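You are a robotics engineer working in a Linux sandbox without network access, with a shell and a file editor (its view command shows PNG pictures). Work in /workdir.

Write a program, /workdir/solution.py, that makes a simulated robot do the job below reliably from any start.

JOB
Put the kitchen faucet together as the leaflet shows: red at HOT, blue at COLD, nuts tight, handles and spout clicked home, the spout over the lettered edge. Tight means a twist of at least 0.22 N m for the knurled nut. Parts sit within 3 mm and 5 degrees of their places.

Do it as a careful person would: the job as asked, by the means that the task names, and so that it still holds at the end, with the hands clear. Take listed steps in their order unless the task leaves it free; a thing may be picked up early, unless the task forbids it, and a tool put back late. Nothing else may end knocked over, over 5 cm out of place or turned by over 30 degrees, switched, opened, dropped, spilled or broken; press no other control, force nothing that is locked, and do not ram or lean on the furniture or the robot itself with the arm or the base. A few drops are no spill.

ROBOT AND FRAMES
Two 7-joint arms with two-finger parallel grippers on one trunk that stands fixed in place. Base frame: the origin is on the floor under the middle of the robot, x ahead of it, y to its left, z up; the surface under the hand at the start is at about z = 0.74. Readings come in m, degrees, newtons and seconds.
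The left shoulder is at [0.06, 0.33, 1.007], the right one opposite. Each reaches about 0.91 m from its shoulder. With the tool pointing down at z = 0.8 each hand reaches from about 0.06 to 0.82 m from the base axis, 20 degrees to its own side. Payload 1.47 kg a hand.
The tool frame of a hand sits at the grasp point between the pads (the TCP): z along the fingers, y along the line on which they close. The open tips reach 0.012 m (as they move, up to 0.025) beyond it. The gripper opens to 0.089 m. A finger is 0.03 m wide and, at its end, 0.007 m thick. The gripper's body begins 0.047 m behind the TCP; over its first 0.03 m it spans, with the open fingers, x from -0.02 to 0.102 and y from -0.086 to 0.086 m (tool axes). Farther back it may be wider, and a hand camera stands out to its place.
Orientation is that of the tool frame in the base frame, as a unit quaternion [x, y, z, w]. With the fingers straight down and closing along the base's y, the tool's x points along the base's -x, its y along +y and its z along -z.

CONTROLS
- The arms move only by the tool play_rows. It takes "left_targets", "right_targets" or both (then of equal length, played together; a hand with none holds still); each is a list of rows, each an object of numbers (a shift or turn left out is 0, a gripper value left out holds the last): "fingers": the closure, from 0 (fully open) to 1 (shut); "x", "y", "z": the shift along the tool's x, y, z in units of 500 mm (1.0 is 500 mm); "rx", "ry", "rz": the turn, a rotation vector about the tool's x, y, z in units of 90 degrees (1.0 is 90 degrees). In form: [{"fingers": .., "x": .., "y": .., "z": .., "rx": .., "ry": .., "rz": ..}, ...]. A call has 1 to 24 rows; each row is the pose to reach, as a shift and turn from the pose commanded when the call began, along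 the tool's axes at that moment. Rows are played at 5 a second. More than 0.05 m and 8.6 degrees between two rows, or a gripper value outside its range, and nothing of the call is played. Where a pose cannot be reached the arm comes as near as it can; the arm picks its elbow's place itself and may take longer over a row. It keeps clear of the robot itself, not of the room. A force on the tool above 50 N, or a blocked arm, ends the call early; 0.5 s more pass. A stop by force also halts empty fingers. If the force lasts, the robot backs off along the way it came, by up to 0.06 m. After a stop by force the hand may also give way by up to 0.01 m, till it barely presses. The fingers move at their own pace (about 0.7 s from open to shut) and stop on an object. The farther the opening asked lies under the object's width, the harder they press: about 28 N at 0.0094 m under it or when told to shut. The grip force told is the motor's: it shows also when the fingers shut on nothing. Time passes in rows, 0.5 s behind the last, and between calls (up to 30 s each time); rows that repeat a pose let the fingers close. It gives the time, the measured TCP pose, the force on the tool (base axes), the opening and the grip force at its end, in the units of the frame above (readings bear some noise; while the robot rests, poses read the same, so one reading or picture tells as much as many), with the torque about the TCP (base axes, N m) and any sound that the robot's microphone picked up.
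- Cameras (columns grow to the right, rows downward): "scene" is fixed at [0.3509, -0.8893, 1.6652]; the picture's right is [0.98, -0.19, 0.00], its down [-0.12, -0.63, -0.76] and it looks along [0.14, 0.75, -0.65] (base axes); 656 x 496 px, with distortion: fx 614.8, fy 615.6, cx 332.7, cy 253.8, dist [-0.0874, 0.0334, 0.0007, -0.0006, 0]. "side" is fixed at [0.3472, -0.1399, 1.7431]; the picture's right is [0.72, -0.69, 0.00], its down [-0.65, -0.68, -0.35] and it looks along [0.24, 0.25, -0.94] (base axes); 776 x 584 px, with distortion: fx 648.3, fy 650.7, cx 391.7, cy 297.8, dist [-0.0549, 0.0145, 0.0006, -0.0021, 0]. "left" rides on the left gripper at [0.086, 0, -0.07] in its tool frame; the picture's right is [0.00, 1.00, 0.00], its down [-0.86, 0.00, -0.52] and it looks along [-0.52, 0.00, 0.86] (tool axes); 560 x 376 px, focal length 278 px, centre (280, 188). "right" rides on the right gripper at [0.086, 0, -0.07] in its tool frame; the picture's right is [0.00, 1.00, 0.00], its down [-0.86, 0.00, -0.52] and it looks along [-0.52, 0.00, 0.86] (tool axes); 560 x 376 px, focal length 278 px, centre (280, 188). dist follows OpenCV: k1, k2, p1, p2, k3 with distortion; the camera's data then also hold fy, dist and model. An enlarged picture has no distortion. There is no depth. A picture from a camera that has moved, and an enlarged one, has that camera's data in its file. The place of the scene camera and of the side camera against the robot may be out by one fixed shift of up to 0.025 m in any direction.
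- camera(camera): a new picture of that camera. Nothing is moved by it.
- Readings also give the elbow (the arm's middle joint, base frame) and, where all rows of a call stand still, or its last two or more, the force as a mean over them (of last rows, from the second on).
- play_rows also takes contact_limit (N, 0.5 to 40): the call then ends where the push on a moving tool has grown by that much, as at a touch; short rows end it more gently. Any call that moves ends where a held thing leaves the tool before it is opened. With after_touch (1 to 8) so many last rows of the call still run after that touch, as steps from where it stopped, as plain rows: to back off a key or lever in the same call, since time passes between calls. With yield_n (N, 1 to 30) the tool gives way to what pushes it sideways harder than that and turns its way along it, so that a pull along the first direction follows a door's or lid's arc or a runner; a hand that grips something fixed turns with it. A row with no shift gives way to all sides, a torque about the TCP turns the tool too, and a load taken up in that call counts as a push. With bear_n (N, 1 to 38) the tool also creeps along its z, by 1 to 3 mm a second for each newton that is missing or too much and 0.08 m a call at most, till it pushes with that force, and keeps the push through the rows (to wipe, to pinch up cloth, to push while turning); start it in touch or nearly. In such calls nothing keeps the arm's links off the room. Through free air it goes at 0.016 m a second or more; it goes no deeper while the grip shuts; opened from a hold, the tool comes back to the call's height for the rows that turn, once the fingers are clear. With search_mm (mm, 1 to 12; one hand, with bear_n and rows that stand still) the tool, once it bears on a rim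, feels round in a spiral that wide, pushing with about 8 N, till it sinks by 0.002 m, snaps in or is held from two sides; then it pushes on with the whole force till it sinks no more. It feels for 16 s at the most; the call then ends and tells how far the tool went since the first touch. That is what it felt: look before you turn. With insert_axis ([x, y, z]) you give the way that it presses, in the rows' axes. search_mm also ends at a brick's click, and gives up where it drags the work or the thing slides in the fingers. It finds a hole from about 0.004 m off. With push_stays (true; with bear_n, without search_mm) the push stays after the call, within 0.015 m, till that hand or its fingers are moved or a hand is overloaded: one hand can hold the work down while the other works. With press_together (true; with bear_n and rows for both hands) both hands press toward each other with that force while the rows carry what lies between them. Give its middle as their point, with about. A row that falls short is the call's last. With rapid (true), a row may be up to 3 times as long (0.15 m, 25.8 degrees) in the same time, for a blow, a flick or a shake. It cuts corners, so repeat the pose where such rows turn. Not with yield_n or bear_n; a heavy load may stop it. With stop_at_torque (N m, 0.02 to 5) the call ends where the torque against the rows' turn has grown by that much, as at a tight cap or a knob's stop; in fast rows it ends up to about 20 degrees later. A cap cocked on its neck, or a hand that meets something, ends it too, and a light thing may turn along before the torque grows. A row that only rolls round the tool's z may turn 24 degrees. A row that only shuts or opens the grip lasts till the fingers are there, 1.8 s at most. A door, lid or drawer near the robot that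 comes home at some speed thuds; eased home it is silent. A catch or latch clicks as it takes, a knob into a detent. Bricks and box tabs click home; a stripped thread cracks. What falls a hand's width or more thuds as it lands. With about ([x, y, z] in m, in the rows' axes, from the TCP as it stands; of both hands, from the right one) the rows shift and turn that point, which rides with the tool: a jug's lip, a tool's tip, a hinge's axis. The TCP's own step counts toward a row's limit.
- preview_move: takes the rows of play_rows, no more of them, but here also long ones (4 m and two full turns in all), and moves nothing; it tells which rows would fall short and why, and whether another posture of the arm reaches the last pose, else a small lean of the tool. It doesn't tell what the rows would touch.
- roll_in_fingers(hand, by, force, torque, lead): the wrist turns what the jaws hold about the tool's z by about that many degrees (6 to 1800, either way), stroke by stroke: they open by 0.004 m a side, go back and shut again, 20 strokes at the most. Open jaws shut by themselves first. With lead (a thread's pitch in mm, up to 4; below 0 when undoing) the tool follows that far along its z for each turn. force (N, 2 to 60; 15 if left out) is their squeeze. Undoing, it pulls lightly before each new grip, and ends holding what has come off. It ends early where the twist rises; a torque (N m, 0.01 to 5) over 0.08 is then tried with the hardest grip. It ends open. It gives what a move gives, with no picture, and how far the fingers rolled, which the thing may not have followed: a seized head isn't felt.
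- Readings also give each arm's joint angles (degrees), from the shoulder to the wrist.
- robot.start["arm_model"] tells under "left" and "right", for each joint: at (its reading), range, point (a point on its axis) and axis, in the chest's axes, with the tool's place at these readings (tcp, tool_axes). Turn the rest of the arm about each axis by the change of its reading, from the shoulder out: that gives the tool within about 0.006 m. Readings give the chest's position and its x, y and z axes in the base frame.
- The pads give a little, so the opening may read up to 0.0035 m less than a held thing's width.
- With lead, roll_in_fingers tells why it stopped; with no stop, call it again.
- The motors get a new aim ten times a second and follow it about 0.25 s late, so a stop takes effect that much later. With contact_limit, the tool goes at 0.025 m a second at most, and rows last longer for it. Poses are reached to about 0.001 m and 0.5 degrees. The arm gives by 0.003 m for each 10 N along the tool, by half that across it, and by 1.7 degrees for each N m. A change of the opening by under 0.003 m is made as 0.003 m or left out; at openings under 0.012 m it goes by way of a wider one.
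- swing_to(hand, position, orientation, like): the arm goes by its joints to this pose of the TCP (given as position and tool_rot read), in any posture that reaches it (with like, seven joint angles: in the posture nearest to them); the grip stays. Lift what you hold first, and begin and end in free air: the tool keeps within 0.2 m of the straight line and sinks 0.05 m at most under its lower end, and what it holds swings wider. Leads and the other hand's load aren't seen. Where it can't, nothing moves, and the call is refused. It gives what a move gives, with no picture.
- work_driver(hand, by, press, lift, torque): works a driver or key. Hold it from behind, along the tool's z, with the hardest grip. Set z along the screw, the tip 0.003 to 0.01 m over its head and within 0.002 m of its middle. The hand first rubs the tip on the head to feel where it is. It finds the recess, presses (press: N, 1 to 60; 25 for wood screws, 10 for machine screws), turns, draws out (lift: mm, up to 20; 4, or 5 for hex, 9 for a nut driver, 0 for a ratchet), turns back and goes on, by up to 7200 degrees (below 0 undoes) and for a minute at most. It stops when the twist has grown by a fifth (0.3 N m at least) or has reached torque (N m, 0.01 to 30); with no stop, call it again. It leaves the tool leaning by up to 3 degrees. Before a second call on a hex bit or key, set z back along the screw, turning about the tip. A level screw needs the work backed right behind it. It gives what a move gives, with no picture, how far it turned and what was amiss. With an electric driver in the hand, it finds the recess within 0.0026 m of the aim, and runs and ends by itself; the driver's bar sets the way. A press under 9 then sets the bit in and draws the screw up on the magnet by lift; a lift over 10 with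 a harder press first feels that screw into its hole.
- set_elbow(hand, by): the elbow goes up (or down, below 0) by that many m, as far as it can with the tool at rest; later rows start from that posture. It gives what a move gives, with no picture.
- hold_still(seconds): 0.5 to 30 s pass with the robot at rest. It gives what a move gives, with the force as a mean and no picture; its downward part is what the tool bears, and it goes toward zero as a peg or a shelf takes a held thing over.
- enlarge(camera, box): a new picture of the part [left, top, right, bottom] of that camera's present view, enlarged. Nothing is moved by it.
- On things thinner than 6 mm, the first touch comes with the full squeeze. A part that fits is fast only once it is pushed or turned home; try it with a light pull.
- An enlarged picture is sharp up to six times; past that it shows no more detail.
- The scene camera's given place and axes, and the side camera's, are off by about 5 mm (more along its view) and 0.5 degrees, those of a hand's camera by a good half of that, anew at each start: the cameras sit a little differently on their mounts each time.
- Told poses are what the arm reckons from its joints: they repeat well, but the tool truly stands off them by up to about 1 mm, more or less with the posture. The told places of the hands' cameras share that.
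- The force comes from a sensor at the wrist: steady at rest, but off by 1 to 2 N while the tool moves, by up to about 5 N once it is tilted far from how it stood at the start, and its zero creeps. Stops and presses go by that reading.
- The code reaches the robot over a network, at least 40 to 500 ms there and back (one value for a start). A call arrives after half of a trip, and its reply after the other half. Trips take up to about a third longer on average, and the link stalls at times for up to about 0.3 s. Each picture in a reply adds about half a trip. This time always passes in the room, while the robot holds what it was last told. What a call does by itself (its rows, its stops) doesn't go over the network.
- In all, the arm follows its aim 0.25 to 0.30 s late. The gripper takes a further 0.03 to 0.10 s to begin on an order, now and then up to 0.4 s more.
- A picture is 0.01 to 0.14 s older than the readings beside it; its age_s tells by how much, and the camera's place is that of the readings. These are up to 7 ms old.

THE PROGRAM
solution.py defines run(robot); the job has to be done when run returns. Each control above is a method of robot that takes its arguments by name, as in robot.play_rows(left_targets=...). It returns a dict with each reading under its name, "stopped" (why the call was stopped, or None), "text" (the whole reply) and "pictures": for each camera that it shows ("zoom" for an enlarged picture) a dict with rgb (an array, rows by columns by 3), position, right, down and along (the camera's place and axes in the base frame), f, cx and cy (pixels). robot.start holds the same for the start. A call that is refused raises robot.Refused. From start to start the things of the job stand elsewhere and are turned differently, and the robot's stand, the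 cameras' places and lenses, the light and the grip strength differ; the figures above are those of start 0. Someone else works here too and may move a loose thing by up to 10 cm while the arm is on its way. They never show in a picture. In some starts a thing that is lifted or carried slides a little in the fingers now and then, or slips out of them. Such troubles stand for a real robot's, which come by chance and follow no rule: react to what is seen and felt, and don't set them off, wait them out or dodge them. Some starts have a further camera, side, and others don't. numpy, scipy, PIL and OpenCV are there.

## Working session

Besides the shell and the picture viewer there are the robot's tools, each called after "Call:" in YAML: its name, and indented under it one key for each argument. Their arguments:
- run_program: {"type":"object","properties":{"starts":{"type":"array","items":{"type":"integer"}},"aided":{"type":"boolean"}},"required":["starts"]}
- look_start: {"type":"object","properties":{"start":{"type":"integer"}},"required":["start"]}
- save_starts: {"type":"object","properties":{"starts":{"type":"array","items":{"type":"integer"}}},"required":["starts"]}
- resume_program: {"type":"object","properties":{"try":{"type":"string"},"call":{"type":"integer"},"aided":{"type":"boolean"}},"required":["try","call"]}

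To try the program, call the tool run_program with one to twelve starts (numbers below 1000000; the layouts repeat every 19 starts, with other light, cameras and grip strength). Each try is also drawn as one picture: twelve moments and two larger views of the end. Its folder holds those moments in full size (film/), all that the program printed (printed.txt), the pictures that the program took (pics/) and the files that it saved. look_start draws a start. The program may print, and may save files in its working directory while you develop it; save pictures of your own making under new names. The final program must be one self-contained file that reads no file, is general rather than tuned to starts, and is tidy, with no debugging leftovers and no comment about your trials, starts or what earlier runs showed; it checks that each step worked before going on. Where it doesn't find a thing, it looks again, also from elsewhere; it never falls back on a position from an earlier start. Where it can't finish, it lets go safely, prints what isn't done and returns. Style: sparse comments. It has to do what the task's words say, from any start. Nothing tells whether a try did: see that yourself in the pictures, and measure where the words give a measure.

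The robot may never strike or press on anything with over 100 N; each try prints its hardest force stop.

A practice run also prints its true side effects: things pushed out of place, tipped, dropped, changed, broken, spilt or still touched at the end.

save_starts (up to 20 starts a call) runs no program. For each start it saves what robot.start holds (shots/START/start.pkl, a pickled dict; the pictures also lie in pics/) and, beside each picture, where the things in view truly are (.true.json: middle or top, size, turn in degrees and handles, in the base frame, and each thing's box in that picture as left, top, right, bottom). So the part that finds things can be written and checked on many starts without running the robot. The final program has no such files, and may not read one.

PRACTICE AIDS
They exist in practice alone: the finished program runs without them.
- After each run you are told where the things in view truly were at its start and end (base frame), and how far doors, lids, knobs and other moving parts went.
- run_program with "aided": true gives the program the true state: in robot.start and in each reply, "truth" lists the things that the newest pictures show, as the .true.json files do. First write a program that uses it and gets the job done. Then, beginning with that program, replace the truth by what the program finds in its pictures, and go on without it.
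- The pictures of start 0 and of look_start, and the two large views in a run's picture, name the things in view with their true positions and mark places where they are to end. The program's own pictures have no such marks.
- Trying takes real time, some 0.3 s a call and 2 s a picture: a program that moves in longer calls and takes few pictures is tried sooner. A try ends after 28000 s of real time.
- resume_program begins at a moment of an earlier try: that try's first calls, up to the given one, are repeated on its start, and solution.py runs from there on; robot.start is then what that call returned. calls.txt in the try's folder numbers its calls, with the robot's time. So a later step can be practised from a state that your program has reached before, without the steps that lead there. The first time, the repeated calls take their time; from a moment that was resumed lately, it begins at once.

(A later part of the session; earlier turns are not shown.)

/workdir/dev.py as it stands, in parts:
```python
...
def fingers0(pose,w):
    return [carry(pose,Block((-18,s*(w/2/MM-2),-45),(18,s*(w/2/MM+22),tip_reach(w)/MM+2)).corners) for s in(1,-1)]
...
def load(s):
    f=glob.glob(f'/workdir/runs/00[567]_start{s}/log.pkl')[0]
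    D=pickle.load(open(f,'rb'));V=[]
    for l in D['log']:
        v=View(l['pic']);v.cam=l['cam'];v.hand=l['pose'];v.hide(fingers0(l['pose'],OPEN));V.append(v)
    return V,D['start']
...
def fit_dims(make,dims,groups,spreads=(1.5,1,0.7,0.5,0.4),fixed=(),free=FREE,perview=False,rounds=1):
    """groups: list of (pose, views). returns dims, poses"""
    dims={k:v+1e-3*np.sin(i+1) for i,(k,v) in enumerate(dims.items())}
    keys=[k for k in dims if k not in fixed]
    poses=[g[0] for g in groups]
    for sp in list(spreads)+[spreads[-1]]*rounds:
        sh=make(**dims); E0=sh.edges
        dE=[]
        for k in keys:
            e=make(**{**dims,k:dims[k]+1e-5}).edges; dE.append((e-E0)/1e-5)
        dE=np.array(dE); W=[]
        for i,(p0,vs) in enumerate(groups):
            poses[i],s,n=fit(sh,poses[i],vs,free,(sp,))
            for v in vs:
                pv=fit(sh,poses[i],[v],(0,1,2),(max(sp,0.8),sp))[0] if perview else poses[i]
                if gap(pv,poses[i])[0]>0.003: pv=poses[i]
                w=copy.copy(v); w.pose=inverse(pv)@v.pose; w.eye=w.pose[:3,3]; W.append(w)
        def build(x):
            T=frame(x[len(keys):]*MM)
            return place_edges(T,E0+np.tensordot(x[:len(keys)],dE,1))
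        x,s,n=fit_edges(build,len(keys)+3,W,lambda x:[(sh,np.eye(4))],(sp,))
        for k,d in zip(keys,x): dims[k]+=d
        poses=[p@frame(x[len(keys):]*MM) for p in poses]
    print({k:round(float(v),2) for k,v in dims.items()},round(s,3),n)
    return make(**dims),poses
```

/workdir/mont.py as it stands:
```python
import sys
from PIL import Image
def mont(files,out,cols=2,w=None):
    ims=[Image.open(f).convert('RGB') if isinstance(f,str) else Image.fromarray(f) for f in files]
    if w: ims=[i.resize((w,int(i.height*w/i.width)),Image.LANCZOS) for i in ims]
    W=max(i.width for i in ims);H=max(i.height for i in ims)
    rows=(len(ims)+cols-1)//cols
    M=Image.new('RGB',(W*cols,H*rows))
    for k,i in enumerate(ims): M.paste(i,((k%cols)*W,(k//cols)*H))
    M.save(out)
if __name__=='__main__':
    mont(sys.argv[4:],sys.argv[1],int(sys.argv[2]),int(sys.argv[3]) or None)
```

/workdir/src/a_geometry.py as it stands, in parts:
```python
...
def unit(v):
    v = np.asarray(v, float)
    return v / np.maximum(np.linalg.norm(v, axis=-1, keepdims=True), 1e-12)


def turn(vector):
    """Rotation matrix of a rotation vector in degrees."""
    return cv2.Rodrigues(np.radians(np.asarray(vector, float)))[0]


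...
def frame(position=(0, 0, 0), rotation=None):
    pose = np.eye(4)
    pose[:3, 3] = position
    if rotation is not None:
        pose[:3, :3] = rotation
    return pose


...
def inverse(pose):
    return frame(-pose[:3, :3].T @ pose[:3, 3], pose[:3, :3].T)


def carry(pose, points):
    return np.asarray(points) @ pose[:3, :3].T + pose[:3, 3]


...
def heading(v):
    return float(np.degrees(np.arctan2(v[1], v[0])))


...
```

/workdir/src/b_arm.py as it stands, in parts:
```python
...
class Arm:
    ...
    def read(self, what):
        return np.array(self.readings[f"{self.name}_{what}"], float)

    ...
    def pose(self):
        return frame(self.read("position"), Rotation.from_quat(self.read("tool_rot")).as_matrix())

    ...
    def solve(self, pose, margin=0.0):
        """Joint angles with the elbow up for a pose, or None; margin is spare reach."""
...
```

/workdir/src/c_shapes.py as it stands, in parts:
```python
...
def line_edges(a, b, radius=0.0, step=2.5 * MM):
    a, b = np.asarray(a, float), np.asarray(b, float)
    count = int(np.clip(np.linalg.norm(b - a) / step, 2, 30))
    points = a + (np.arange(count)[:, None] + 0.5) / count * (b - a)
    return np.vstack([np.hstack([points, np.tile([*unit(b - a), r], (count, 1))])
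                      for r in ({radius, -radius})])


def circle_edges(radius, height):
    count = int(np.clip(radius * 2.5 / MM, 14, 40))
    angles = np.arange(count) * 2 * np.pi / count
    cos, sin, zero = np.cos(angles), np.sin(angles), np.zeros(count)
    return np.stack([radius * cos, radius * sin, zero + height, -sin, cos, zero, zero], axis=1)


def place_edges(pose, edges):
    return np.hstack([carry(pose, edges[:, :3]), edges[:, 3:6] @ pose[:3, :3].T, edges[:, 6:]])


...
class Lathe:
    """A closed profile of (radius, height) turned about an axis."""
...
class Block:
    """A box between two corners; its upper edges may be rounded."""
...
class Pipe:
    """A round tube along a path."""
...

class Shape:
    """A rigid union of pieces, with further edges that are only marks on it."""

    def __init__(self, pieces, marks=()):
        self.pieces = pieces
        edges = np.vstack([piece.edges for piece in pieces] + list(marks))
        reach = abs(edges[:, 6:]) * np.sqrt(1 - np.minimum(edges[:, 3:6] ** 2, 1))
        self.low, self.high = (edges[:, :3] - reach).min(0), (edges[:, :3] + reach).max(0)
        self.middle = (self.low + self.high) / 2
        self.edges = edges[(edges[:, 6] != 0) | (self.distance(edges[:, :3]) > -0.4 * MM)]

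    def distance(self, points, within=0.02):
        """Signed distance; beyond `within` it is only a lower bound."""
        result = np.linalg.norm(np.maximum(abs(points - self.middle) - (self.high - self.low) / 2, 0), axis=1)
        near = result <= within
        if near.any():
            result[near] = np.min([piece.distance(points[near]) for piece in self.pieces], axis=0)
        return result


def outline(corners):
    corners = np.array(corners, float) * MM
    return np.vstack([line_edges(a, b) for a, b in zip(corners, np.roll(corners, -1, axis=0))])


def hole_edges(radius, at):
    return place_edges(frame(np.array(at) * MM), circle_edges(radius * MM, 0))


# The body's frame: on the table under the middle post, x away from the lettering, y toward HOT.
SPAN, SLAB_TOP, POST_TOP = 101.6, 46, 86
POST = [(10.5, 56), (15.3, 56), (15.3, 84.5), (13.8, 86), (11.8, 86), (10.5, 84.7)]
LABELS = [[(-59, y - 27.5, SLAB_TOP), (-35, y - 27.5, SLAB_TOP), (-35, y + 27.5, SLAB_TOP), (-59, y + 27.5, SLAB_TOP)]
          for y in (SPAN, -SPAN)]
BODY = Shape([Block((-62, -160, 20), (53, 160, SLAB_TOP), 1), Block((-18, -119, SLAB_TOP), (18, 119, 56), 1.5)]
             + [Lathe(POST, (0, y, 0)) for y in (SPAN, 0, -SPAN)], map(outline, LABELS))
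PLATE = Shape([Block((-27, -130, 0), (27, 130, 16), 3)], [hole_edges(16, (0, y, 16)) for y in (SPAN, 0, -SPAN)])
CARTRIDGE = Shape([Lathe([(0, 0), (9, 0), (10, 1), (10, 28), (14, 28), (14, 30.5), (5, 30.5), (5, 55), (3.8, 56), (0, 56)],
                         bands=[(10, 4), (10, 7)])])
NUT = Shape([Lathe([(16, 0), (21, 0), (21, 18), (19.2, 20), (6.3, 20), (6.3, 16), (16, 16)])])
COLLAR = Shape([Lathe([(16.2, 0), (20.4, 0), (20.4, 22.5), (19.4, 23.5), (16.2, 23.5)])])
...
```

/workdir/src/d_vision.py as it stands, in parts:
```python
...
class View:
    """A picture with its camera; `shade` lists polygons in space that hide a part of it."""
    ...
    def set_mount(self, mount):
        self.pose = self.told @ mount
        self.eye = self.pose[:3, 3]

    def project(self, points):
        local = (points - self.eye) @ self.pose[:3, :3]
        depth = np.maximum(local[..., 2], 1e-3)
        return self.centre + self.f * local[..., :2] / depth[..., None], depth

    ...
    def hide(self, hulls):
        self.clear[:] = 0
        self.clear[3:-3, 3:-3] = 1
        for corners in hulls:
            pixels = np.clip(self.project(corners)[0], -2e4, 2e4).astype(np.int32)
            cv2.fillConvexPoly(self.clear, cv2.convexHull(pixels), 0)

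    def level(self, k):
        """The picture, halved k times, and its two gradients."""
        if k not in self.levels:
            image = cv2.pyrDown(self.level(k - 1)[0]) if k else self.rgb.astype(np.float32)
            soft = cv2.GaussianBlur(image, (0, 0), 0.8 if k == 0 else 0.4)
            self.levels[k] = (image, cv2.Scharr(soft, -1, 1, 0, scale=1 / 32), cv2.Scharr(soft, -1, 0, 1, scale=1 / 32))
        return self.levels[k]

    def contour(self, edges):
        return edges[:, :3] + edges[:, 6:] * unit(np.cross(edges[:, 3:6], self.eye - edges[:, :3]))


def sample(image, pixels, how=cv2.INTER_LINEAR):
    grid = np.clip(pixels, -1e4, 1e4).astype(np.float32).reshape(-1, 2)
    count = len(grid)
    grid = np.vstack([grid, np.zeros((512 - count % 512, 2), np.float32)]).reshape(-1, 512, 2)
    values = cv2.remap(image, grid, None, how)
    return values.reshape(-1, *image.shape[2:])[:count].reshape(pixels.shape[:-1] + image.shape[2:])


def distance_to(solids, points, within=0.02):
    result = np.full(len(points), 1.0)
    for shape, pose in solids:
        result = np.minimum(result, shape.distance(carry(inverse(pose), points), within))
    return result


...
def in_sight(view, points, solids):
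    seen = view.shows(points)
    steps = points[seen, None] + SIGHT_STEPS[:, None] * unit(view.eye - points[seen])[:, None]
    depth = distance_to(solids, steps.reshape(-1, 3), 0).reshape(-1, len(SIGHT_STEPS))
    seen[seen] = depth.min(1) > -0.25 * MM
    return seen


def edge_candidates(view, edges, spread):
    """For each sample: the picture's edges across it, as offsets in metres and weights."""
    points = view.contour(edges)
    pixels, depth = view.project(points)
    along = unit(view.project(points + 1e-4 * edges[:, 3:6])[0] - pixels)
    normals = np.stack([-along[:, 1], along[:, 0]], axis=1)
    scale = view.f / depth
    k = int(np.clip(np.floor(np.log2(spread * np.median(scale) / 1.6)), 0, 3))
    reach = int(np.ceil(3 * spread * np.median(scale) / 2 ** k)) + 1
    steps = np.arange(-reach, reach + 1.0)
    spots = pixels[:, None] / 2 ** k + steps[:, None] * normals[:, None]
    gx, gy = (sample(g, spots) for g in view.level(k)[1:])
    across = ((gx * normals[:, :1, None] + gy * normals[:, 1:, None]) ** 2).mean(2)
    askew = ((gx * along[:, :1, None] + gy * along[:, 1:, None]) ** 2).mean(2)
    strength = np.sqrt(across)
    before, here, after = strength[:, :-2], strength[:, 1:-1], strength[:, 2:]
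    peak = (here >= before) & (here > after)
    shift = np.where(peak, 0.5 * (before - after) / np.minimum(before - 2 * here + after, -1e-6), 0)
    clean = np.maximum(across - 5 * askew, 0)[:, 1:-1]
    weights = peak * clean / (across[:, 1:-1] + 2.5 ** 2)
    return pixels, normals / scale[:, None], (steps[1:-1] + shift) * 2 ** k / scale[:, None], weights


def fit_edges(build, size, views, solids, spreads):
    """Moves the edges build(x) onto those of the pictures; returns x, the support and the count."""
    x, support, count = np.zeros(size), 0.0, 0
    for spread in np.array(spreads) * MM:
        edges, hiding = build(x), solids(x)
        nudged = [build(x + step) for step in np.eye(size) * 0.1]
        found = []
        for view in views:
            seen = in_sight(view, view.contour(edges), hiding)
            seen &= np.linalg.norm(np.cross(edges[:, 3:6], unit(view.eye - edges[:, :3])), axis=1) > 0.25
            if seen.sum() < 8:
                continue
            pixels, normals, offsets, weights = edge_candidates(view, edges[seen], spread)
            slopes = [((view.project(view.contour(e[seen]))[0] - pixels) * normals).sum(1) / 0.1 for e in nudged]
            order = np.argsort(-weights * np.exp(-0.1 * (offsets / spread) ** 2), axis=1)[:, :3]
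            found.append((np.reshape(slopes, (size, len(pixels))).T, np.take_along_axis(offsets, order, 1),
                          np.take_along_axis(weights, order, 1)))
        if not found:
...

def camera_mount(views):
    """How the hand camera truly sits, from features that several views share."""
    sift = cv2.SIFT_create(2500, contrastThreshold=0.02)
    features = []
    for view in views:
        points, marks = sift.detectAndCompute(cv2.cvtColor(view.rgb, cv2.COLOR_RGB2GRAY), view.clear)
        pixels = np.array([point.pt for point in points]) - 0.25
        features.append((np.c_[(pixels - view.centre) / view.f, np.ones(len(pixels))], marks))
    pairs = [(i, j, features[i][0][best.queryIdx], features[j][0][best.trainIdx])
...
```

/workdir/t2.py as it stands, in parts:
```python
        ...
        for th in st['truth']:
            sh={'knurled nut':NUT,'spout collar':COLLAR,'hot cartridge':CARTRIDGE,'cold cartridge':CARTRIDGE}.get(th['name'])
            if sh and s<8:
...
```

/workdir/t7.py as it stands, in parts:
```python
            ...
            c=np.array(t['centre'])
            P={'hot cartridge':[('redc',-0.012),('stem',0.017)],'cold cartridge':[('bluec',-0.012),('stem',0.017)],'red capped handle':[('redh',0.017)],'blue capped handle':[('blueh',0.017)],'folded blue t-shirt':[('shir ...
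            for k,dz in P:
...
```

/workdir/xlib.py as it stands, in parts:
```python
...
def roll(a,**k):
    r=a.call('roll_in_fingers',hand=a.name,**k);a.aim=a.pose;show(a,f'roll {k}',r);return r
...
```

View /workdir/v/a.png

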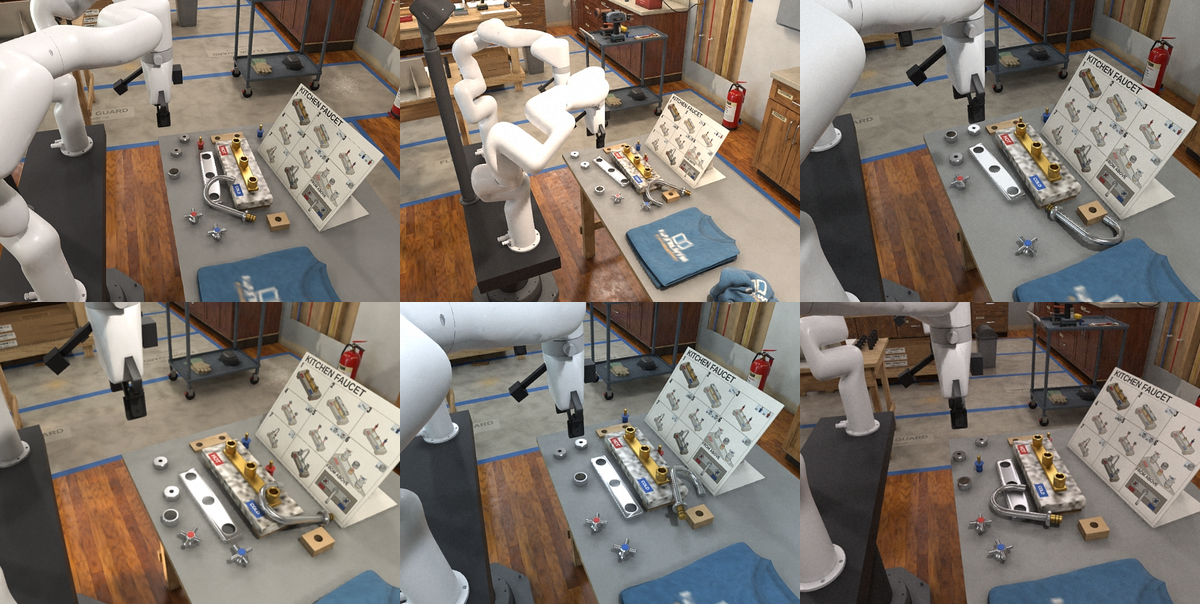

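```bash
cd /workdir && python - <<'E'
s=open('src/c_shapes.py').read()
i=s.index('class Shape:')
s=s[:i]+'''class Shape:
    """A rigid union of pieces. Marks are further edges on it; paint lists (point, colour)."""

    def __init__(self, pieces, marks=(), paint=()):
        self.pieces = pieces
        edges = np.vstack([piece.edges for piece in pieces] + list(marks))
        reach = abs(edges[:, 6:]) * np.sqrt(1 - np.minimum(edges[:, 3:6] ** 2, 1))
        self.low, self.high = (edges[:, :3] - reach).min(0), (edges[:, :3] + reach).max(0)
        self.middle = (self.low + self.high) / 2
        self.edges = edges[(edges[:, 6] != 0) | (self.distance(edges[:, :3]) > -0.4 * MM)]
        self.paint = np.array([point for point, _ in paint], float).reshape(-1, 3) * MM
        self.colours = np.array([colour for _, colour in paint], int)
        across = unit(np.cross(self.edges[:, 3:6], [0.3, 0.9, 0.2])) * self.edges[:, 6:]
        self.skin = np.vstack([self.edges[:, :3] + across,
                               self.edges[:, :3] + np.cross(self.edges[:, 3:6], across)])[::3]

    def distance(self, points, within=0.02):
        """Signed distance; beyond `within` it is only a lower bound."""
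        result = np.linalg.norm(np.maximum(abs(points - self.middle) - (self.high - self.low) / 2, 0), axis=1)
        near = result <= within
        if near.any():
            result[near] = np.min([piece.distance(points[near]) for piece in self.pieces], axis=0)
        return result


def outline(corners):
    corners = np.array(corners, float) * MM
    return np.vstack([line_edges(a, b) for a, b in zip(corners, np.roll(corners, -1, axis=0))])


def hole_edges(radius, at):
    return place_edges(frame(np.array(at) * MM), circle_edges(radius * MM, 0))


RED, BLUE, BRASS, DARK = range(4)

# The body's frame: on the table under the middle post, x away from the lettering, y toward HOT.
SPAN, SLAB_TOP, POST_TOP = 101.6, 50, 90
POST = [(10.5, 60), (15, 60), (15, 88.7), (13.7, POST_TOP), (11.7, POST_TOP), (10.5, 88.8)]
BODY = Shape(
    [Block((-64.5, -160, 22), (54, 160, SLAB_TOP), 1), Block((-17.5, -118, SLAB_TOP), (17.5, 118, 60), 1.5)]
    + [Lathe(POST, (0, y, 0)) for y in (SPAN, 0, -SPAN)],
    [outline([(x, y + dy, SLAB_TOP) for x, dy in ((-59, -27), (-35, -27), (-35, 27), (-59, 27))])
     for y in (102, -102)],
    [((x, side * y, SLAB_TOP), colour) for side, colour in ((1, RED), (-1, BLUE))
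     for x in (-54, -40) for y in (81, 102, 123)] + [((0, y, 60), BRASS) for y in (-70, -35, 35, 70)])
HOLDER = Shape([Block((-30, -24, 0), (30, 24, 25.5))], [hole_edges(10.2, (0, 0, 25.5))])
RACK = Shape([Block((-65, -22, 0), (65, 22, 12))], [hole_edges(10.6, (x, 0, 12)) for x in (-40, 40)])
PLATE = Shape([Block((-27, -130, 0), (27, 130, 16), 2)],
              [hole_edges(16.4, (0, y, 16)) for y in (SPAN, 0, -SPAN)])
NUT = Shape([Lathe([(15, 0), (21, 0), (21, 18), (19.2, 19.7), (6.3, 19.7), (6.3, 15.5), (15, 15.5)])],
            paint=[((0, 0, 18), DARK)])
COLLAR = Shape([Lathe([(16.2, 0), (20.4, 0), (20.4, 22.5), (19.4, 23.5), (16.2, 23.5)])])


def cartridge_shape(colour):
    profile = [(0, 0), (9, 0), (10, 1), (10, 28), (14, 28), (14, 30.5), (5, 30.5), (5, 55), (3.8, 56), (0, 56)]
    return Shape([Lathe(profile, bands=[(10, 4), (10, 7)])],
                 paint=[((0, 0, z), colour) for z in (14, 22)] + [((0, 0, z), BRASS) for z in (46, 52)])


def handle_shape(colour):
    hub = [(5.3, 0), (15, 0), (15, 12), (11, 16), (11, 30.5), (9.5, 32.5), (8.3, 32.5), (8.3, 34),
           (0, 34), (0, 18), (5.3, 18)]
    spoke = [(0, 9), (5, 9), (5, 26.5), (3.5, 28), (0, 28)]
    return Shape([Lathe(hub)] + [Lathe(spoke, (0, 0, 25), axis) for axis in (EX, EY, -EX, -EY)],
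                 paint=[((x, y, 34), colour) for x in (-3, 3) for y in (-3, 3)])


# The spout's frame: at the end of its plug, z up the shank, the outlet toward -x.
TUBE, BEND, BEND_HEIGHT = 9, 50, 136


def on_bend(degrees):
    angle = np.radians(degrees)
    return np.array([BEND * (np.cos(angle) - 1), 0, BEND_HEIGHT + BEND * np.sin(angle)])


SPOUT = Shape(
    [Lathe([(0, 0), (9, 0), (10, 1), (10, 28), (19.5, 28), (19.5, 33), (14.5, 38), (0, 38)],
           bands=[(10, 7), (10, 9.3), (10, 15), (10, 17.3)]),
     Pipe([(0, 0, 39), *map(on_bend, range(0, 181, 15)), (-2 * BEND, 0, 121)], TUBE),
     Lathe([(0, 0), (10.5, 0), (10.5, 18), (0, 18)], (-2 * BEND, 0, 103))],
    paint=[((0, 0, z), BRASS) for z in (4, 12, 21)])


'''
open('src/c_shapes.py','w').write(s)

s=open('src/d_vision.py').read()
i=s.index('    def level(self, k):');j=s.index('    def contour(')
s=s[:i]+'''    def level(self, k):
        """The picture, halved k times."""
        if k not in self.levels:
            self.levels[k] = (cv2.pyrDown(self.level(k - 1) if k > 1 else self.rgb) if k
                              else cv2.GaussianBlur(self.rgb, (0, 0), 0.6))
        return self.levels[k]

'''+s[j:]
i=s.index('def edge_candidates');j=s.index('def camera_mount')
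s=s[:i]+'''def edge_candidates(view, edges, spread):
    """For each sample: the picture's edges across it, as offsets in metres and weights."""
    points = view.contour(edges)
    pixels, depth = view.project(points)
    along = unit(view.project(points + 1e-4 * edges[:, 3:6])[0] - pixels)
    normals = np.stack([-along[:, 1], along[:, 0]], axis=1)
    normals[((pixels - view.project(edges[:, :3])[0]) * normals).sum(1) < 0] *= -1
    scale = view.f / depth
    k = int(np.clip(np.floor(np.log2(min(spread, 2.5 * MM) * np.median(scale) / 1.6)), 0, 3))
    per_metre = np.median(scale) / 2 ** k
    reach = int(np.ceil((3 * spread + 4 * MM) * per_metre)) + 2
    steps = np.arange(-reach, reach + 1.0)
    spots = pixels[:, None] / 2 ** k + steps[:, None] * normals[:, None]
    strips = [sample(view.level(k), spots + tap * along[:, None]).astype(np.float32) for tap in (-1.5, 0, 1.5)]
    profile = sum(strips) / 3
    across = (((profile[:, 2:] - profile[:, :-2]) / 2) ** 2).mean(2)
    askew = (((strips[2] - strips[0])[:, 1:-1] / 3) ** 2).mean(2)
    strength = np.sqrt(across)
    before, here, after = strength[:, :-2], strength[:, 1:-1], strength[:, 2:]
    peak = (here >= before) & (here > after)
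    shift = np.where(peak, 0.5 * (before - after) / np.minimum(before - 2 * here + after, -1e-6), 0)
    weights = peak * (np.maximum(across - 5 * askew, 0) / (across + FAINT ** 2))[:, 1:-1]
    # Highlights run inside a shiny tube; its outline is the edge with none close outside it.
    outer = np.zeros_like(weights)
    for by in range(2, int(OUTER * MM * per_metre) + 1):
        outer[:, :-by] = np.maximum(outer[:, :-by], weights[:, by:])
    weights *= 1 - 0.9 * outer * (abs(edges[:, 6:]) > 3 * MM)
    return pixels, normals / scale[:, None], (steps[2:-2] + shift) * 2 ** k / scale[:, None], weights


FAINT, OUTER = 1.8, 5


def fit_edges(build, slack, views, solids, spreads):
    """Moves the edges build(x, view) onto those of the pictures; slack is the prior on x.

    Returns x and the support: how much more edge lies on the samples than beside them.
    """
    size = len(slack)
    x, support, firmness = np.zeros(size), 0.0, np.diag((MM / np.array(slack, float)) ** 2)
    sight = {}
    for spread in np.array(spreads) * MM:
        found = []
        for view in views:
            edges = build(x, view)
            if view not in sight or spread > MM:
                sight[view] = in_sight(view, view.contour(edges), solids(x, view)) & (
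                    np.linalg.norm(np.cross(edges[:, 3:6], unit(view.eye - edges[:, :3])), axis=1) > 0.25)
            seen = sight[view]
            if seen.sum() < 8:
                continue
            pixels, normals, offsets, weights = edge_candidates(view, edges[seen], spread)
            slopes = [((view.project(view.contour(build(x + step, view)[seen]))[0] - pixels) * normals).sum(1) / 0.1
                      for step in np.eye(size) * 0.1]
            beside = sum((weights * np.exp(-0.5 * ((offsets - by) / spread) ** 2)).max(1) / 2
                         for by in (-2.5 * MM, 2.5 * MM))
            order = np.argsort(-weights * np.exp(-0.1 * (offsets / spread) ** 2), axis=1)[:, :3]
            found.append((np.reshape(slopes, (size, len(pixels))).T, np.take_along_axis(offsets, order, 1),
                          np.take_along_axis(weights, order, 1), beside))
        if not found:
            return x, 0.0
        slopes, offsets, weights, beside = (np.concatenate(part) for part in zip(*found))
        step = np.zeros(size)
        for _ in range(8):
            share = weights * np.exp(-0.5 * ((offsets - (slopes @ step)[:, None]) / spread) ** 2)
            trust = share.sum(1) + 1e-9
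            target = (share * offsets).sum(1) / trust
            weighted = slopes.T * (trust / (trust + 0.3))
            step = np.linalg.solve(weighted @ slopes + firmness, weighted @ target - firmness @ x)
        x, support = x + step, float((share.max(1) - beside).sum() / (len(share) + 20))
    return x, support


# Slack along x, y, z in millimetres and about them in degrees.
LYING, LEVEL, LOOSE = (20, 20, 0, 0, 0, 20), (20, 20, 20, 0, 0, 20), (20,) * 6
FINE = (2, 1.2, 0.7, 0.5)


def fit(shape, pose, views, slack=LOOSE, spreads=FINE, others=(), axes=np.eye(3)):
    """Fits a shape's pose to the pictures; returns it with its support."""
    free = np.flatnonzero(slack)
    pivot = frame(carry(pose, shape.middle), axes)
    rest = inverse(pivot) @ pose
    cache = {}

    def moved(x):
        change = np.zeros(6)
        change[free] = x
        return pivot @ frame(change[:3] * MM, turn(change[3:])) @ rest

    def build(x, _):
        if x.tobytes() not in cache:
            cache[x.tobytes()] = place_edges(moved(x), shape.edges)
        return cache[x.tobytes()]

    x, support = fit_edges(build, np.array(slack)[free], views,
                           lambda x, _: [(shape, moved(x)), *others], spreads)
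    return moved(x), support


def refit_mount(mount, body, views):
    """Refines a camera's mount with the faucet body as the target."""
    def placed(x, view):
        change = view.pose @ frame(x[:3] * MM, turn(x[3:6])) @ inverse(view.pose)
        return inverse(change) @ body @ frame([x[6] * MM, x[7] * MM, 0], turn(EZ * x[8]))

    x, _ = fit_edges(lambda x, view: place_edges(placed(x, view), BODY.edges), (1, 1, 3, 0.1, 0.1, 0.1, 9, 9, 9),
                     views, lambda x, view: [(BODY, placed(x, view))], (2, 1.2, 0.7, 0.5, 0.4))
    return mount @ frame(x[:3] * MM, turn(x[3:6]))


'''+s[j:]
s+='''def picture_features(view, blur):
    """Edge direction (as a doubled angle), business and colours, blurred by that many pixels."""
    k = int(np.clip(np.floor(np.log2(blur / 1.5)), 0, 3))
    image = view.level(k).astype(np.float32)
    gx, gy = (cv2.Scharr(image, -1, *d, scale=1 / 32) for d in ((1, 0), (0, 1)))
    xx, xy, yy = (gx * gx).mean(2), (gx * gy).mean(2), (gy * gy).mean(2)
    total = xx + yy + 3.0 ** 2
    logs = np.log(image + 6)
    warm, cool = logs[..., 0] - logs[..., 1], logs[..., 2] - logs[..., 1]
    colours = [np.minimum((warm - 0.5) / 0.25, (cool + 0.5) / 0.2), (cool - 0.25) / 0.2,
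               np.minimum((-cool - 0.42) / 0.15, (0.62 - warm) / 0.1), (40 - image.max(2)) / 15]
    maps = [(yy - xx) / total, -2 * xy / total, (xx + yy) / total] + [np.clip(c, 0, 1) for c in colours]
    clear = view.clear[::2 ** k, ::2 ** k].astype(np.float32)
    return cv2.GaussianBlur(np.dstack(maps + [np.ones_like(xx)]) * clear[..., None], (0, 0), blur / 2 ** k), k


PAIRS = np.array([(0, 0), (1, 1), (2, 2), (0, 1), (0, 2), (1, 2)]).T


class Evidence:
    """What the pictures say about edges and colours, gathered in a grid of cells."""

    def __init__(self, views, low, high, step):
        self.low, self.step = np.array(low, float), step
        self.size = np.ceil((np.array(high) - low) / step).astype(int) + 1
        self.places = (self.low + step * np.indices(self.size).reshape(3, -1).T).astype(np.float32)
        cells = np.zeros((len(self.places), 12), np.float32)
        for view in views:
            maps, k = picture_features(view, 0.6 * step * view.f / max(view.eye[2] - TABLE - 0.03, 0.2))
            halves = [np.ascontiguousarray(maps[..., i:i + 4]) for i in (0, 4)]
            right, down, along = view.pose[:3, :3].T.astype(np.float32)
            for first in range(0, len(cells), 60000):
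                pixels = view.project(self.places[first:first + 60000])[0].astype(np.float32)
                seen = np.flatnonzero(((pixels > 0) & (pixels < view.clear.shape[::-1])).all(1))
                found = np.hstack([sample(half, pixels[seen] / 2 ** k) for half in halves])
                slant = ((pixels[seen] - view.centre) / view.f).astype(np.float32)
                u, v = right - slant[:, :1] * along, down - slant[:, 1:] * along
                a, b = found[:, :1] * u + found[:, 1:2] * v, found[:, 1:2] * u - found[:, :1] * v
                cells[first + seen] += np.hstack([a[:, PAIRS[0]] * u[:, PAIRS[1]] + b[:, PAIRS[0]] * v[:, PAIRS[1]],
                                                  found[:, 2:]])
        cells /= cells[:, 11:] + 0.7
        self.grain, self.busy, self.colours = cells[:, :6].copy(), cells[:, 6].copy(), cells[:, 7:11].copy()

    def cell(self, points):
        index = np.rint((points - self.low) / self.step).astype(np.int32)
        inside = ((index >= 0) & (index < self.size)).all(-1)
        return (index[..., 0] * self.size[1] + index[..., 1]) * self.size[2] + index[..., 2], inside

    def scores(self, shape, rotations, places, samples=60):
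        """How well the shape fits at each rotation and place (one place each)."""
        edges = shape.edges[::max(1, len(shape.edges) // samples)]
        result = []
        for first in range(0, len(places), 4000):
            spins, at = rotations[first:first + 4000].transpose(0, 2, 1), places[first:first + 4000, None]
            cells, inside = self.cell(at + edges[:, :3] @ spins)
            tangents = (edges[:, 3:6] @ spins).astype(np.float32)
            wanted = tangents[..., PAIRS[0]] * tangents[..., PAIRS[1]] * np.float32([1, 1, 1, 2, 2, 2])
            score = (np.einsum("nmc,nmc->nm", self.grain[cells * inside], wanted) * inside).mean(1)
            if len(shape.paint):
                cells, inside = self.cell(at + shape.paint @ spins)
                score += 0.25 * (self.colours[cells * inside, shape.colours] * inside).mean(1)
            result.append(score)
        return np.concatenate(result)

    def search(self, shape, rotations, places, slack, count=6, samples=60):
        """The best distinct poses near the given ones, with their scores."""
        random = np.random.default_rng(0)
        scores = self.scores(shape, rotations, places, samples)
        middles, found = places + rotations @ shape.middle, []
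        while len(found) < count and len(scores) and scores.max() > -1:
            best = scores.argmax()
            rotation, middle = rotations[best], middles[best]
            alike = np.einsum("nij,ij->n", rotations[:, :, 2:], rotation[:, 2:]) > 0.8
            scores[alike & (np.linalg.norm(middles - middle, axis=1) < 0.015)] = -1
            for share in (1, 0.7, 0.5, 0.3, 0.2):
                change = random.normal(size=(250, 6)) * slack * share * (np.arange(250) > 0)[:, None]
                spins = Rotation.from_rotvec(change[:, 3:], degrees=True).as_matrix() @ rotation
                tried = self.scores(shape, spins, middle + change[:, :3] * MM - spins @ shape.middle, samples)
                rotation, middle = spins[tried.argmax()], middle + change[tried.argmax(), :3] * MM
            found.append((frame(middle - rotation @ shape.middle, rotation), float(tried.max())))
        return sorted(found, key=lambda entry: -entry[1])


def each_with_each(rotations, places):
    return np.repeat(rotations, len(places), axis=0), np.tile(places, (len(rotations), 1))


def yaws(angles):
    return np.array([turn(EZ * angle) for angle in angles])


def floor_grid(low, high, step):
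    xs, ys = np.meshgrid(np.arange(low[0], high[0], step), np.arange(low[1], high[1], step))
    return np.c_[xs.ravel(), ys.ravel(), np.full(xs.size, TABLE)]


'''
open('src/d_vision.py','w').write(s)
E
cat > t8.py <<'E'
from dev import *
M=pickle.load(open('mounts.pkl','rb'));out={}
for s in map(int,sys.argv[1:]):
    V,st=load(s);t0=time.time()
    sv=[]
    for n in SIDES:
        v=View(st['pictures'][n]);v.hide(fingers0(Arm(None,st,n).pose,OPEN));sv.append(v)
    lo,hi=np.array([0.35,-0.45,TABLE]),np.array([0.95,0.45,TABLE+0.1])
    E=Evidence(sv,lo,hi,0.008)
    c=E.search(BODY,*each_with_each(yaws(range(-30,31,6)),floor_grid(lo,hi,0.012)),(6,6,0,0,0,3),2,samples=120)
    B0=c[0][0];t1=time.time()
    for v in V: v.set_mount(M[s,v.cam])
    E=Evidence(V,B0[:3,3]-[0.15,0.25,0],B0[:3,3]+[0.15,0.25,0.1],0.005)
    c2=E.search(BODY,*each_with_each(yaws(heading(B0[:,0])+np.arange(-12,13,3)),floor_grid(B0[:3,3]-0.03,B0[:3,3]+0.03,0.005)),(3,3,0,0,0,1.5),1,samples=200)
    B,su=fit(BODY,c2[0][0],V,LYING,(3,2,1.2));t2=time.time()
    for n in SIDES:
        vs=[v for v in V if v.cam==n];m=refit_mount(M[s,n],B,vs);d=inverse(M[s,n])@m
        for v in vs: v.set_mount(m)
        out[s,n]=m
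    B,su2=fit(BODY,B,V,LYING,(1,0.7,0.5));out[s]=B;t3=time.time()
    o=[(BODY,B)]
    H,sh=fit(HOLDER,B@frame([0.05,-0.225,0]),V,LYING,others=o);K,sk=fit(RACK,B@frame([0,0.225,0]),V,LYING,others=o)
    P=[t for t in st['truth'] if t['name']=='deck plate'][0];Pp=inverse(B)@frame(P['centre'],turn(EZ*(P['yaw']+90)))
    gaps=[-0.0645-carry(Pp,[0.027,y,0])[0] for y in(-0.075,0,0.075)]
    reach=[min(np.linalg.norm((carry(B,[0,y*MM,0])-[0.06,k*0.33,0])[:2]) for k in(1,-1)) for y in(SPAN,0,-SPAN)]
    print(s,np.round([x[1] for x in c],2),'%.0f %.0f'%(gap(B0,B)[0]/MM,gap(B0,B)[1]),B[:2,3],'%.1f %.2f'%(heading(B[:,0]),su2),'H',((inverse(B)@H)[:2,3]/MM).round(1),'%.2f'%sh,'K',((inverse(B)@K)[:2,3]/MM).round(1),'%.2f'%sk,'gap',np.round(np.array(gaps)/MM),'reach',np.round(reach,3),'t %.1f %.1f %.1f'%(t1-t0,t2-t1,t3-t2),flush=True)
pickle.dump(out,open(f'cal_{sys.argv[1]}.pkl','wb'))
E
export OMP_NUM_THREADS=1 OPENBLAS_NUM_THREADS=1; (python t8.py 0 1 2 3 4 5 6 7 8 9 > o1.txt 2>&1 &  python t8.py 10 11 12 13 14 15 16 17 18 > o2.txt 2>&1; wait); cat o1.txt o2.txt
```

```text
Traceback (most recent call last):
  File "/workdir/t8.py", line 1, in <module>
    from dev import *
  File "/workdir/dev.py", line 30, in <module>
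    def fit_dims(make,dims,groups,spreads=(1.5,1,0.7,0.5,0.4),fixed=(),free=FREE,perview=False,rounds=1):
                                                                            ^^^^
NameError: name 'FREE' is not defined
Traceback (most recent call last):
  File "/workdir/t8.py", line 1, in <module>
    from dev import *
  File "/workdir/dev.py", line 30, in <module>
    def fit_dims(make,dims,groups,spreads=(1.5,1,0.7,0.5,0.4),fixed=(),free=FREE,perview=False,rounds=1):
                                                                            ^^^^
NameError: name 'FREE' is not defined
```

```bash
cd /workdir && python - <<'E'
s=open('dev.py').read()
s=s.replace('free=FREE','free=LOOSE').replace('poses[i],s,n=fit(','poses[i],s=fit(').replace('[v],(0,1,2),','[v],(9,9,9,0,0,0),').replace('def build(x):','def build(x,_):').replace('x,s,n=fit_edges(build,len(keys)+3,W,lambda x:[(sh,np.eye(4))],(sp,))','x,s=fit_edges(build,[3]*(len(keys)+3),W,lambda x,_:[(sh,np.eye(4))],(sp,))').replace('round(s,3),n)','round(s,3))')
s='import os\nos.environ["OMP_NUM_THREADS"]=os.environ["OPENBLAS_NUM_THREADS"]="1"\n'+s+'cv2.setNumThreads(1)\n'
open('dev.py','w').write(s)
E
cat > par.sh <<'E'
#!/bin/bash
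(python $1 0 1 2 3 4 5 6 7 8 9 > o1.txt 2>&1 &  python $1 10 11 12 13 14 15 16 17 18 > o2.txt 2>&1; wait); cat o1.txt o2.txt
E
chmod +x par.sh; ./par.sh t8.py
```

```text
0 [0.21 0.15] 9 0 [0.6488 0.0299] 0.0 0.27 H [  50.9 -224.9] 0.53 K [  1.2 225.2] 0.60 gap [26. 20. 15.] reach [0.621 0.661 0.643] t 0.6 0.9 0.6
1 [0.2  0.14] 7 0 [ 0.6509 -0.021 ] -0.3 0.21 H [  49.9 -225.4] 0.47 K [ -2.8 226.6] 0.50 gap [35. 39. 43.] reach [0.642 0.667 0.626] t 0.6 0.8 0.6
2 [0.16 0.16] 4 0 [0.7    0.0305] -0.2 0.24 H [  49.5 -225. ] 0.57 K [  0.4 225.1] 0.52 gap [-8.  5. 18.] reach [0.67  0.707 0.69 ] t 0.7 0.9 0.6
3 [0.19 0.18] 1 1 [ 0.6499 -0.1204] -0.2 0.22 H [  51.  -224.2] 0.39 K [ -0.8 224.6] 0.54 gap [ 1. 15. 30.] reach [0.667 0.626 0.599] t 0.7 0.9 0.6
4 [0.22 0.15] 3 0 [0.6504 0.0296] 0.0 0.30 H [  50.7 -224.8] 0.57 K [  0.3 224.9] 0.60 gap [36. 28. 20.] reach [0.623 0.662 0.644] t 0.7 0.9 0.6
5 [0.18 0.13] 4 0 [ 0.6505 -0.021 ] -0.2 0.29 H [  48.9 -225.4] 0.52 K [ -1. 225.] 0.55 gap [42. 36. 30.] reach [0.641 0.666 0.626] t 0.6 0.9 0.6
6 [0.21 0.14] 5 0 [ 0.6498 -0.0697] -0.1 0.33 H [  50.2 -224.9] 0.66 K [ -0. 225.] 0.72 gap [17. 27. 36.] reach [0.661 0.645 0.611] t 0.7 1.0 0.7
7 [0.18 0.14] 2 0 [ 0.6498 -0.0702] 0.2 0.23 H [  49.7 -225.5] 0.53 K [  0.6 225.1] 0.60 gap [45. 38. 32.] reach [0.661 0.644 0.611] t 0.7 1.0 0.7
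8 [0.2  0.16] 5 1 [ 0.6497 -0.0702] 0.0 0.31 H [  50.6 -225. ] 0.56 K [  0.6 225. ] 0.55 gap [19. 21. 24.] reach [0.661 0.644 0.611] t 0.7 1.0 0.7
9 [0.2 0.2] 2 0 [ 0.649  -0.1198] 0.6 0.11 H [  48.3 -225.1] 0.47 K [  3.5 223.7] 0.59 gap [27. 29. 30.] reach [0.666 0.625 0.6  ] t 0.7 1.0 0.7
10 [0.17 0.17] 6 1 [0.7002 0.0804] 0.1 0.28 H [  50.2 -224.2] 0.46 K [  1.3 224.8] 0.46 gap [18. 28. 38.] reach [0.657 0.687 0.711] t 0.6 0.8 0.6
11 [0.22 0.22] 3 0 [ 0.6505 -0.0203] -0.2 0.20 H [  50.3 -225.2] 0.51 K [ -1.6 226.9] 0.49 gap [37. 40. 43.] reach [0.641 0.667 0.626] t 0.6 0.9 0.6
12 [0.18 0.15] 6 0 [ 0.6496 -0.1208] 0.3 0.26 H [  50.  -224.9] 0.41 K [  1.2 224.5] 0.59 gap [72. 69. 67.] reach [0.666 0.626 0.6  ] t 0.7 0.9 0.6
13 [0.19 0.15] 5 0 [0.6992 0.0312] -0.1 0.22 H [  50.4 -224.8] 0.58 K [ -0.8 225.4] 0.47 gap [39. 34. 29.] reach [0.669 0.706 0.69 ] t 0.7 0.9 0.6
14 [0.18 0.18] 2 0 [ 0.6502 -0.1705] -0.4 0.25 H [  50.  -224.9] 0.54 K [ -1.5 225.8] 0.56 gap [12. 20. 29.] reach [0.646 0.611 0.592] t 0.6 0.9 0.6
15 [0.19 0.19] 2 0 [ 0.6507 -0.1207] -0.2 0.30 H [  49.3 -225.4] 0.58 K [ -1.  225.1] 0.55 gap [17. 16. 15.] reach [0.668 0.627 0.6  ] t 0.6 0.9 0.6
16 [0.19 0.19] 2 1 [ 0.6497 -0.0696] 0.2 0.28 H [  49.8 -225.4] 0.56 K [  0.6 225.2] 0.61 gap [46. 49. 53.] reach [0.66  0.645 0.611] t 0.6 0.9 0.6
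17 [0.18 0.15] 2 0 [0.6488 0.1298] -0.3 0.28 H [  50.9 -223.9] 0.47 K [  0.8 224.6] 0.54 gap [15. 19. 23.] reach [0.597 0.622 0.661] t 0.6 1.0 0.7
18 [0.22 0.17] 5 1 [0.6504 0.0792] -0.2 0.33 H [  50.6 -225.3] 0.60 K [  0.2 225.1] 0.57 gap [12. 14. 15.] reach [0.609 0.641 0.665] t 0.7 1.0 0.7
```

```bash
cd /workdir && cat >> dev.py <<'E'
def loadc(s):
    C={**pickle.load(open('/workdir/cal_0.pkl','rb')),**pickle.load(open('/workdir/cal_10.pkl','rb'))}
    V,st=load(s)
    for v in V: v.set_mount(C[s,v.cam])
    return V,st,C[s]
E
cat > t9.py <<'E'
from dev import *
SH={'hot cartridge':cartridge_shape(RED),'cold cartridge':cartridge_shape(BLUE),'red capped handle':handle_shape(RED),'blue capped handle':handle_shape(BLUE),'knurled nut':NUT,'spout collar':COLLAR,'deck plate':PLATE}
for s in map(int,sys.argv[1:]):
    V,st,B=loadc(s);t0=time.time()
    fx=[(BODY,B),(HOLDER,B@frame([0.05,-0.225,0])),(RACK,B@frame([0,0.225,0]))]
    lo,hi=np.array([0.35,B[1,3]-0.42,TABLE]),np.array([B[0,3]+0.2,B[1,3]+0.4,TABLE+0.06])
    E=Evidence(V,lo,hi,0.003);t1=time.time()
    G=floor_grid(lo,hi,0.003);G=G[distance_to(fx,G+[0,0,0.025])>0.008]
    txt=f'{s} '
    for n,sh in SH.items():
        T=[t for t in st['truth'] if t['name']==n]
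        if n=='deck plate': c=E.search(sh,*each_with_each(yaws(range(0,180,4)),G[::23]),(3,6,0,0,0,2),3)
        else: c=E.search(sh,*each_with_each(yaws((0,30,60) if 'handle' in n else (0,)),G[E.busy[E.cell(G+[0,0,0.02])[0]]>0.03]),(1.5,1.5,0,0,0,10),4)
        r=[]
        for p,sc in c:
            q,su=fit(sh,p,V,LYING,others=fx);e=min([np.linalg.norm(q[:2,3]-t['centre'][:2]) for t in T]+[9])/MM
            r.append('%.2f/%.2f'%(sc,su)+('(%.1f)'%e if e<9 else ''))
        txt+=n[:6]+' '+' '.join(r[:3 if n=='knurled nut' else 2]).replace('0.','.')+' | '
    print(txt,'%.1f %.1f'%(t1-t0,time.time()-t1),flush=True)
E
./par.sh t9.py
```

```text
0 hot ca .39/.22(.7) .28/.32 | cold c .37/.32(1.4) .30/.22 | red ca .31/.15(1.4) .25/.02 | blue c .26/.18(1.2) .19/.02 | knurle .44/.07 .39/.20(1.3) .36/.22(1.5) | spout  .45/.19(2.0) .26/-.00 | deck p .42/.26(2.2) .39/.26(2.2) |  1.5 5.1
1 hot ca .39/.26(1.2) .28/.32 | cold c .37/.31(1.2) .32/.12 | red ca .24/.02 .24/.20(.1) | blue c .23/.20(.9) .22/.02 | knurle .41/.04 .39/.21(1.5) .36/.22(.9) | spout  .38/.20(.6) .28/.03 | deck p .45/.27(1.4) .45/.27(1.4) |  1.4 5.3
2 hot ca .39/.34(1.8) .24/.35 | cold c .32/.35(1.6) .31/.34 | red ca .38/.23(2.2) .22/.01 | blue c .25/.19(2.4) .20/.00 | knurle .44/.29(3.5) .42/.10 .36/.27(2.8) | spout  .42/.31(2.6) .24/.07 | deck p .20/.05 .18/.02 |  1.5 5.4
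3 hot ca .31/.23(.9) .30/.33 | cold c .39/.33(.3) .24/.23 | red ca .29/.17(.3) .23/.01 | blue c .25/.18(.6) .19/.03 | knurle .43/.27(2.0) .36/.23(1.7) .32/.06 | spout  .38/.27(1.0) .24/-.01 | deck p .40/.25(1.3) .21/.03 |  1.4 5.2
4 hot ca .38/.26(1.0) .29/.29 | cold c .37/.29(.7) .29/.27 | red ca .31/.19(1.8) .22/.03 | blue c .18/.01 .15/.19 | knurle .38/.21(.8) .36/.06 .33/.29(.4) | spout  .38/.32(1.0) .25/.01 | deck p .39/.27(.7) .38/.27(.7) |  1.4 5.0
5 hot ca .41/.30(1.3) .28/.32 | cold c .37/.33(.9) .32/.30 | red ca .32/.14(.6) .29/.02 | blue c .29/.14(.4) .20/.02 | knurle .42/.26(1.2) .37/.03 .36/.25(1.0) | spout  .38/.33(.7) .32/.01 | deck p .49/.32(.8) .24/.23 |  1.4 5.2
6 hot ca .31/.40(.4) .26/.33 | cold c .35/.33(.2) .25/.40 | red ca .34/.23(.3) .19/.01 | blue c .28/.22(1.0) .22/.02 | knurle .44/.33(.8) .36/.28(.9) .36/.03 | spout  .33/.29(1.0) .26/.05 | deck p .44/.37(.4) .44/.37(.4) |  1.4 5.2
7 hot ca .35/.29(.2) .30/.33 | cold c .38/.33(.8) .26/.29 | red ca .31/.16(.6) .22/.01 | blue c .23/.20(.1) .19/-.00 | knurle .46/.28(.9) .35/.31(.7) .35/.04 | spout  .37/.22(.7) .29/.04 | deck p .46/.28(.8) .46/.28(.8) |  1.4 5.1
8 hot ca .36/.33(.5) .29/.30 | cold c .39/.30(.3) .27/.32 | red ca .34/.18(1.1) .24/.02 | blue c .27/.15(.8) .20/.02 | knurle .49/.07 .44/.27(.8) .35/.02 | spout  .44/.29(.3) .28/.00 | deck p .47/.31(1.1) .47/.31(1.1) |  1.3 4.6
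9 hot ca .31/.20(5.5) .29/.30 | cold c .38/.30(3.1) .21/.20 | red ca .27/.16(1.5) .24/.02 | blue c .22/.19(.7) .19/.02 | knurle .39/.06 .38/.21(3.0) .36/.13(4.2) | spout  .35/.25(1.4) .27/.02 | deck p .42/.19(.8) .42/.19(.8) |  1.2 4.6
10 hot ca .27/.32(1.4) .25/.23 | cold c .33/.23(1.2) .22/.33 | red ca .27/.17(1.9) .23/.01 | blue c .26/.17(1.6) .21/.03 | knurle .51/.20(1.0) .41/.25(2.4) .40/.05 | spout  .43/.23(1.0) .28/.02 | deck p .37/.33(1.5) .19/.02 |  1.7 5.6
11 hot ca .41/.34(.4) .32/.39 | cold c .41/.38(1.7) .32/.34 | red ca .31/.15(.8) .24/.02 | blue c .23/.19(.2) .23/.02 | knurle .49/.23(1.7) .41/.04 .36/.24(1.1) | spout  .38/.21(.6) .27/.00 | deck p .44/.27(.4) .21/.03 |  1.4 5.2
12 hot ca .28/.29 .26/.25(2.1) | cold c .37/.29(1.4) .19/.01 | red ca .27/.13(.9) .23/.01 | blue c .27/.19(1.3) .23/.01 | knurle .40/.06 .40/.25(1.3) .39/.22(.7) | spout  .41/.18(2.0) .28/.02 | deck p .46/.28(.6) .46/.28(.6) |  1.4 5.3
13 hot ca .39/.29(3.0) .25/.29 | cold c .34/.29(2.3) .29/.29 | red ca .32/.20(1.0) .25/.01 | blue c .29/.20(.4) .23/.01 | knurle .38/.21(2.0) .37/.03 .32/.20(1.8) | spout  .35/.29(1.4) .28/.02 | deck p .46/.26(1.8) .22/.04 |  1.4 5.3
14 hot ca .37/.28(1.5) .25/.40 | cold c .29/.40(1.1) .28/.27 | red ca .30/.13(1.0) .21/.02 | blue c .26/.21(1.3) .17/.03 | knurle .43/.28(1.3) .39/.22(.8) .34/.04 | spout  .30/.36(1.1) .28/.03 | deck p .45/.33(1.0) .45/.33(1.0) |  1.3 4.8
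15 hot ca .31/.29 .31/.35(1.1) | cold c .40/.29(1.1) .25/.35 | red ca .33/.16(1.3) .18/.01 | blue c .27/.19(1.4) .24/.00 | knurle .44/.04 .41/.23(1.2) .36/.23(.4) | spout  .40/.16(.8) .28/.01 | deck p .43/.31(.9) .42/.31(.9) |  1.4 4.8
16 hot ca .37/.36(.9) .24/.40 | cold c .32/.40(.1) .28/.36 | red ca .33/.16(.2) .25/.01 | blue c .28/.20(.5) .24/.02 | knurle .43/.22(2.0) .36/.25(1.9) .31/.07 | spout  .34/.27(1.3) .27/.04 | deck p .43/.23(.7) .25/.05 |  1.3 4.6
17 hot ca .27/.29(.2) .27/.27 | cold c .36/.27(2.0) .21/.05 | red ca .33/.13(1.3) .30/.01 | blue c .27/.13(.9) .20/.03 | knurle .44/.06 .38/.20(.9) .37/.26(1.4) | spout  .45/.33(1.5) .29/.01 | deck p .49/.35(1.7) .49/.35(1.7) |  1.3 5.0
18 hot ca .41/.31(.9) .24/.34 | cold c .32/.31 .29/.34(1.5) | red ca .30/.16(.1) .26/.04 | blue c .28/.17(.5) .16/.01 | knurle .46/.07 .39/.25(1.6) .38/.23(1.1) | spout  .43/.29(.9) .27/.02 | deck p .38/.31(.4) .24/.06 |  1.3 4.5
```

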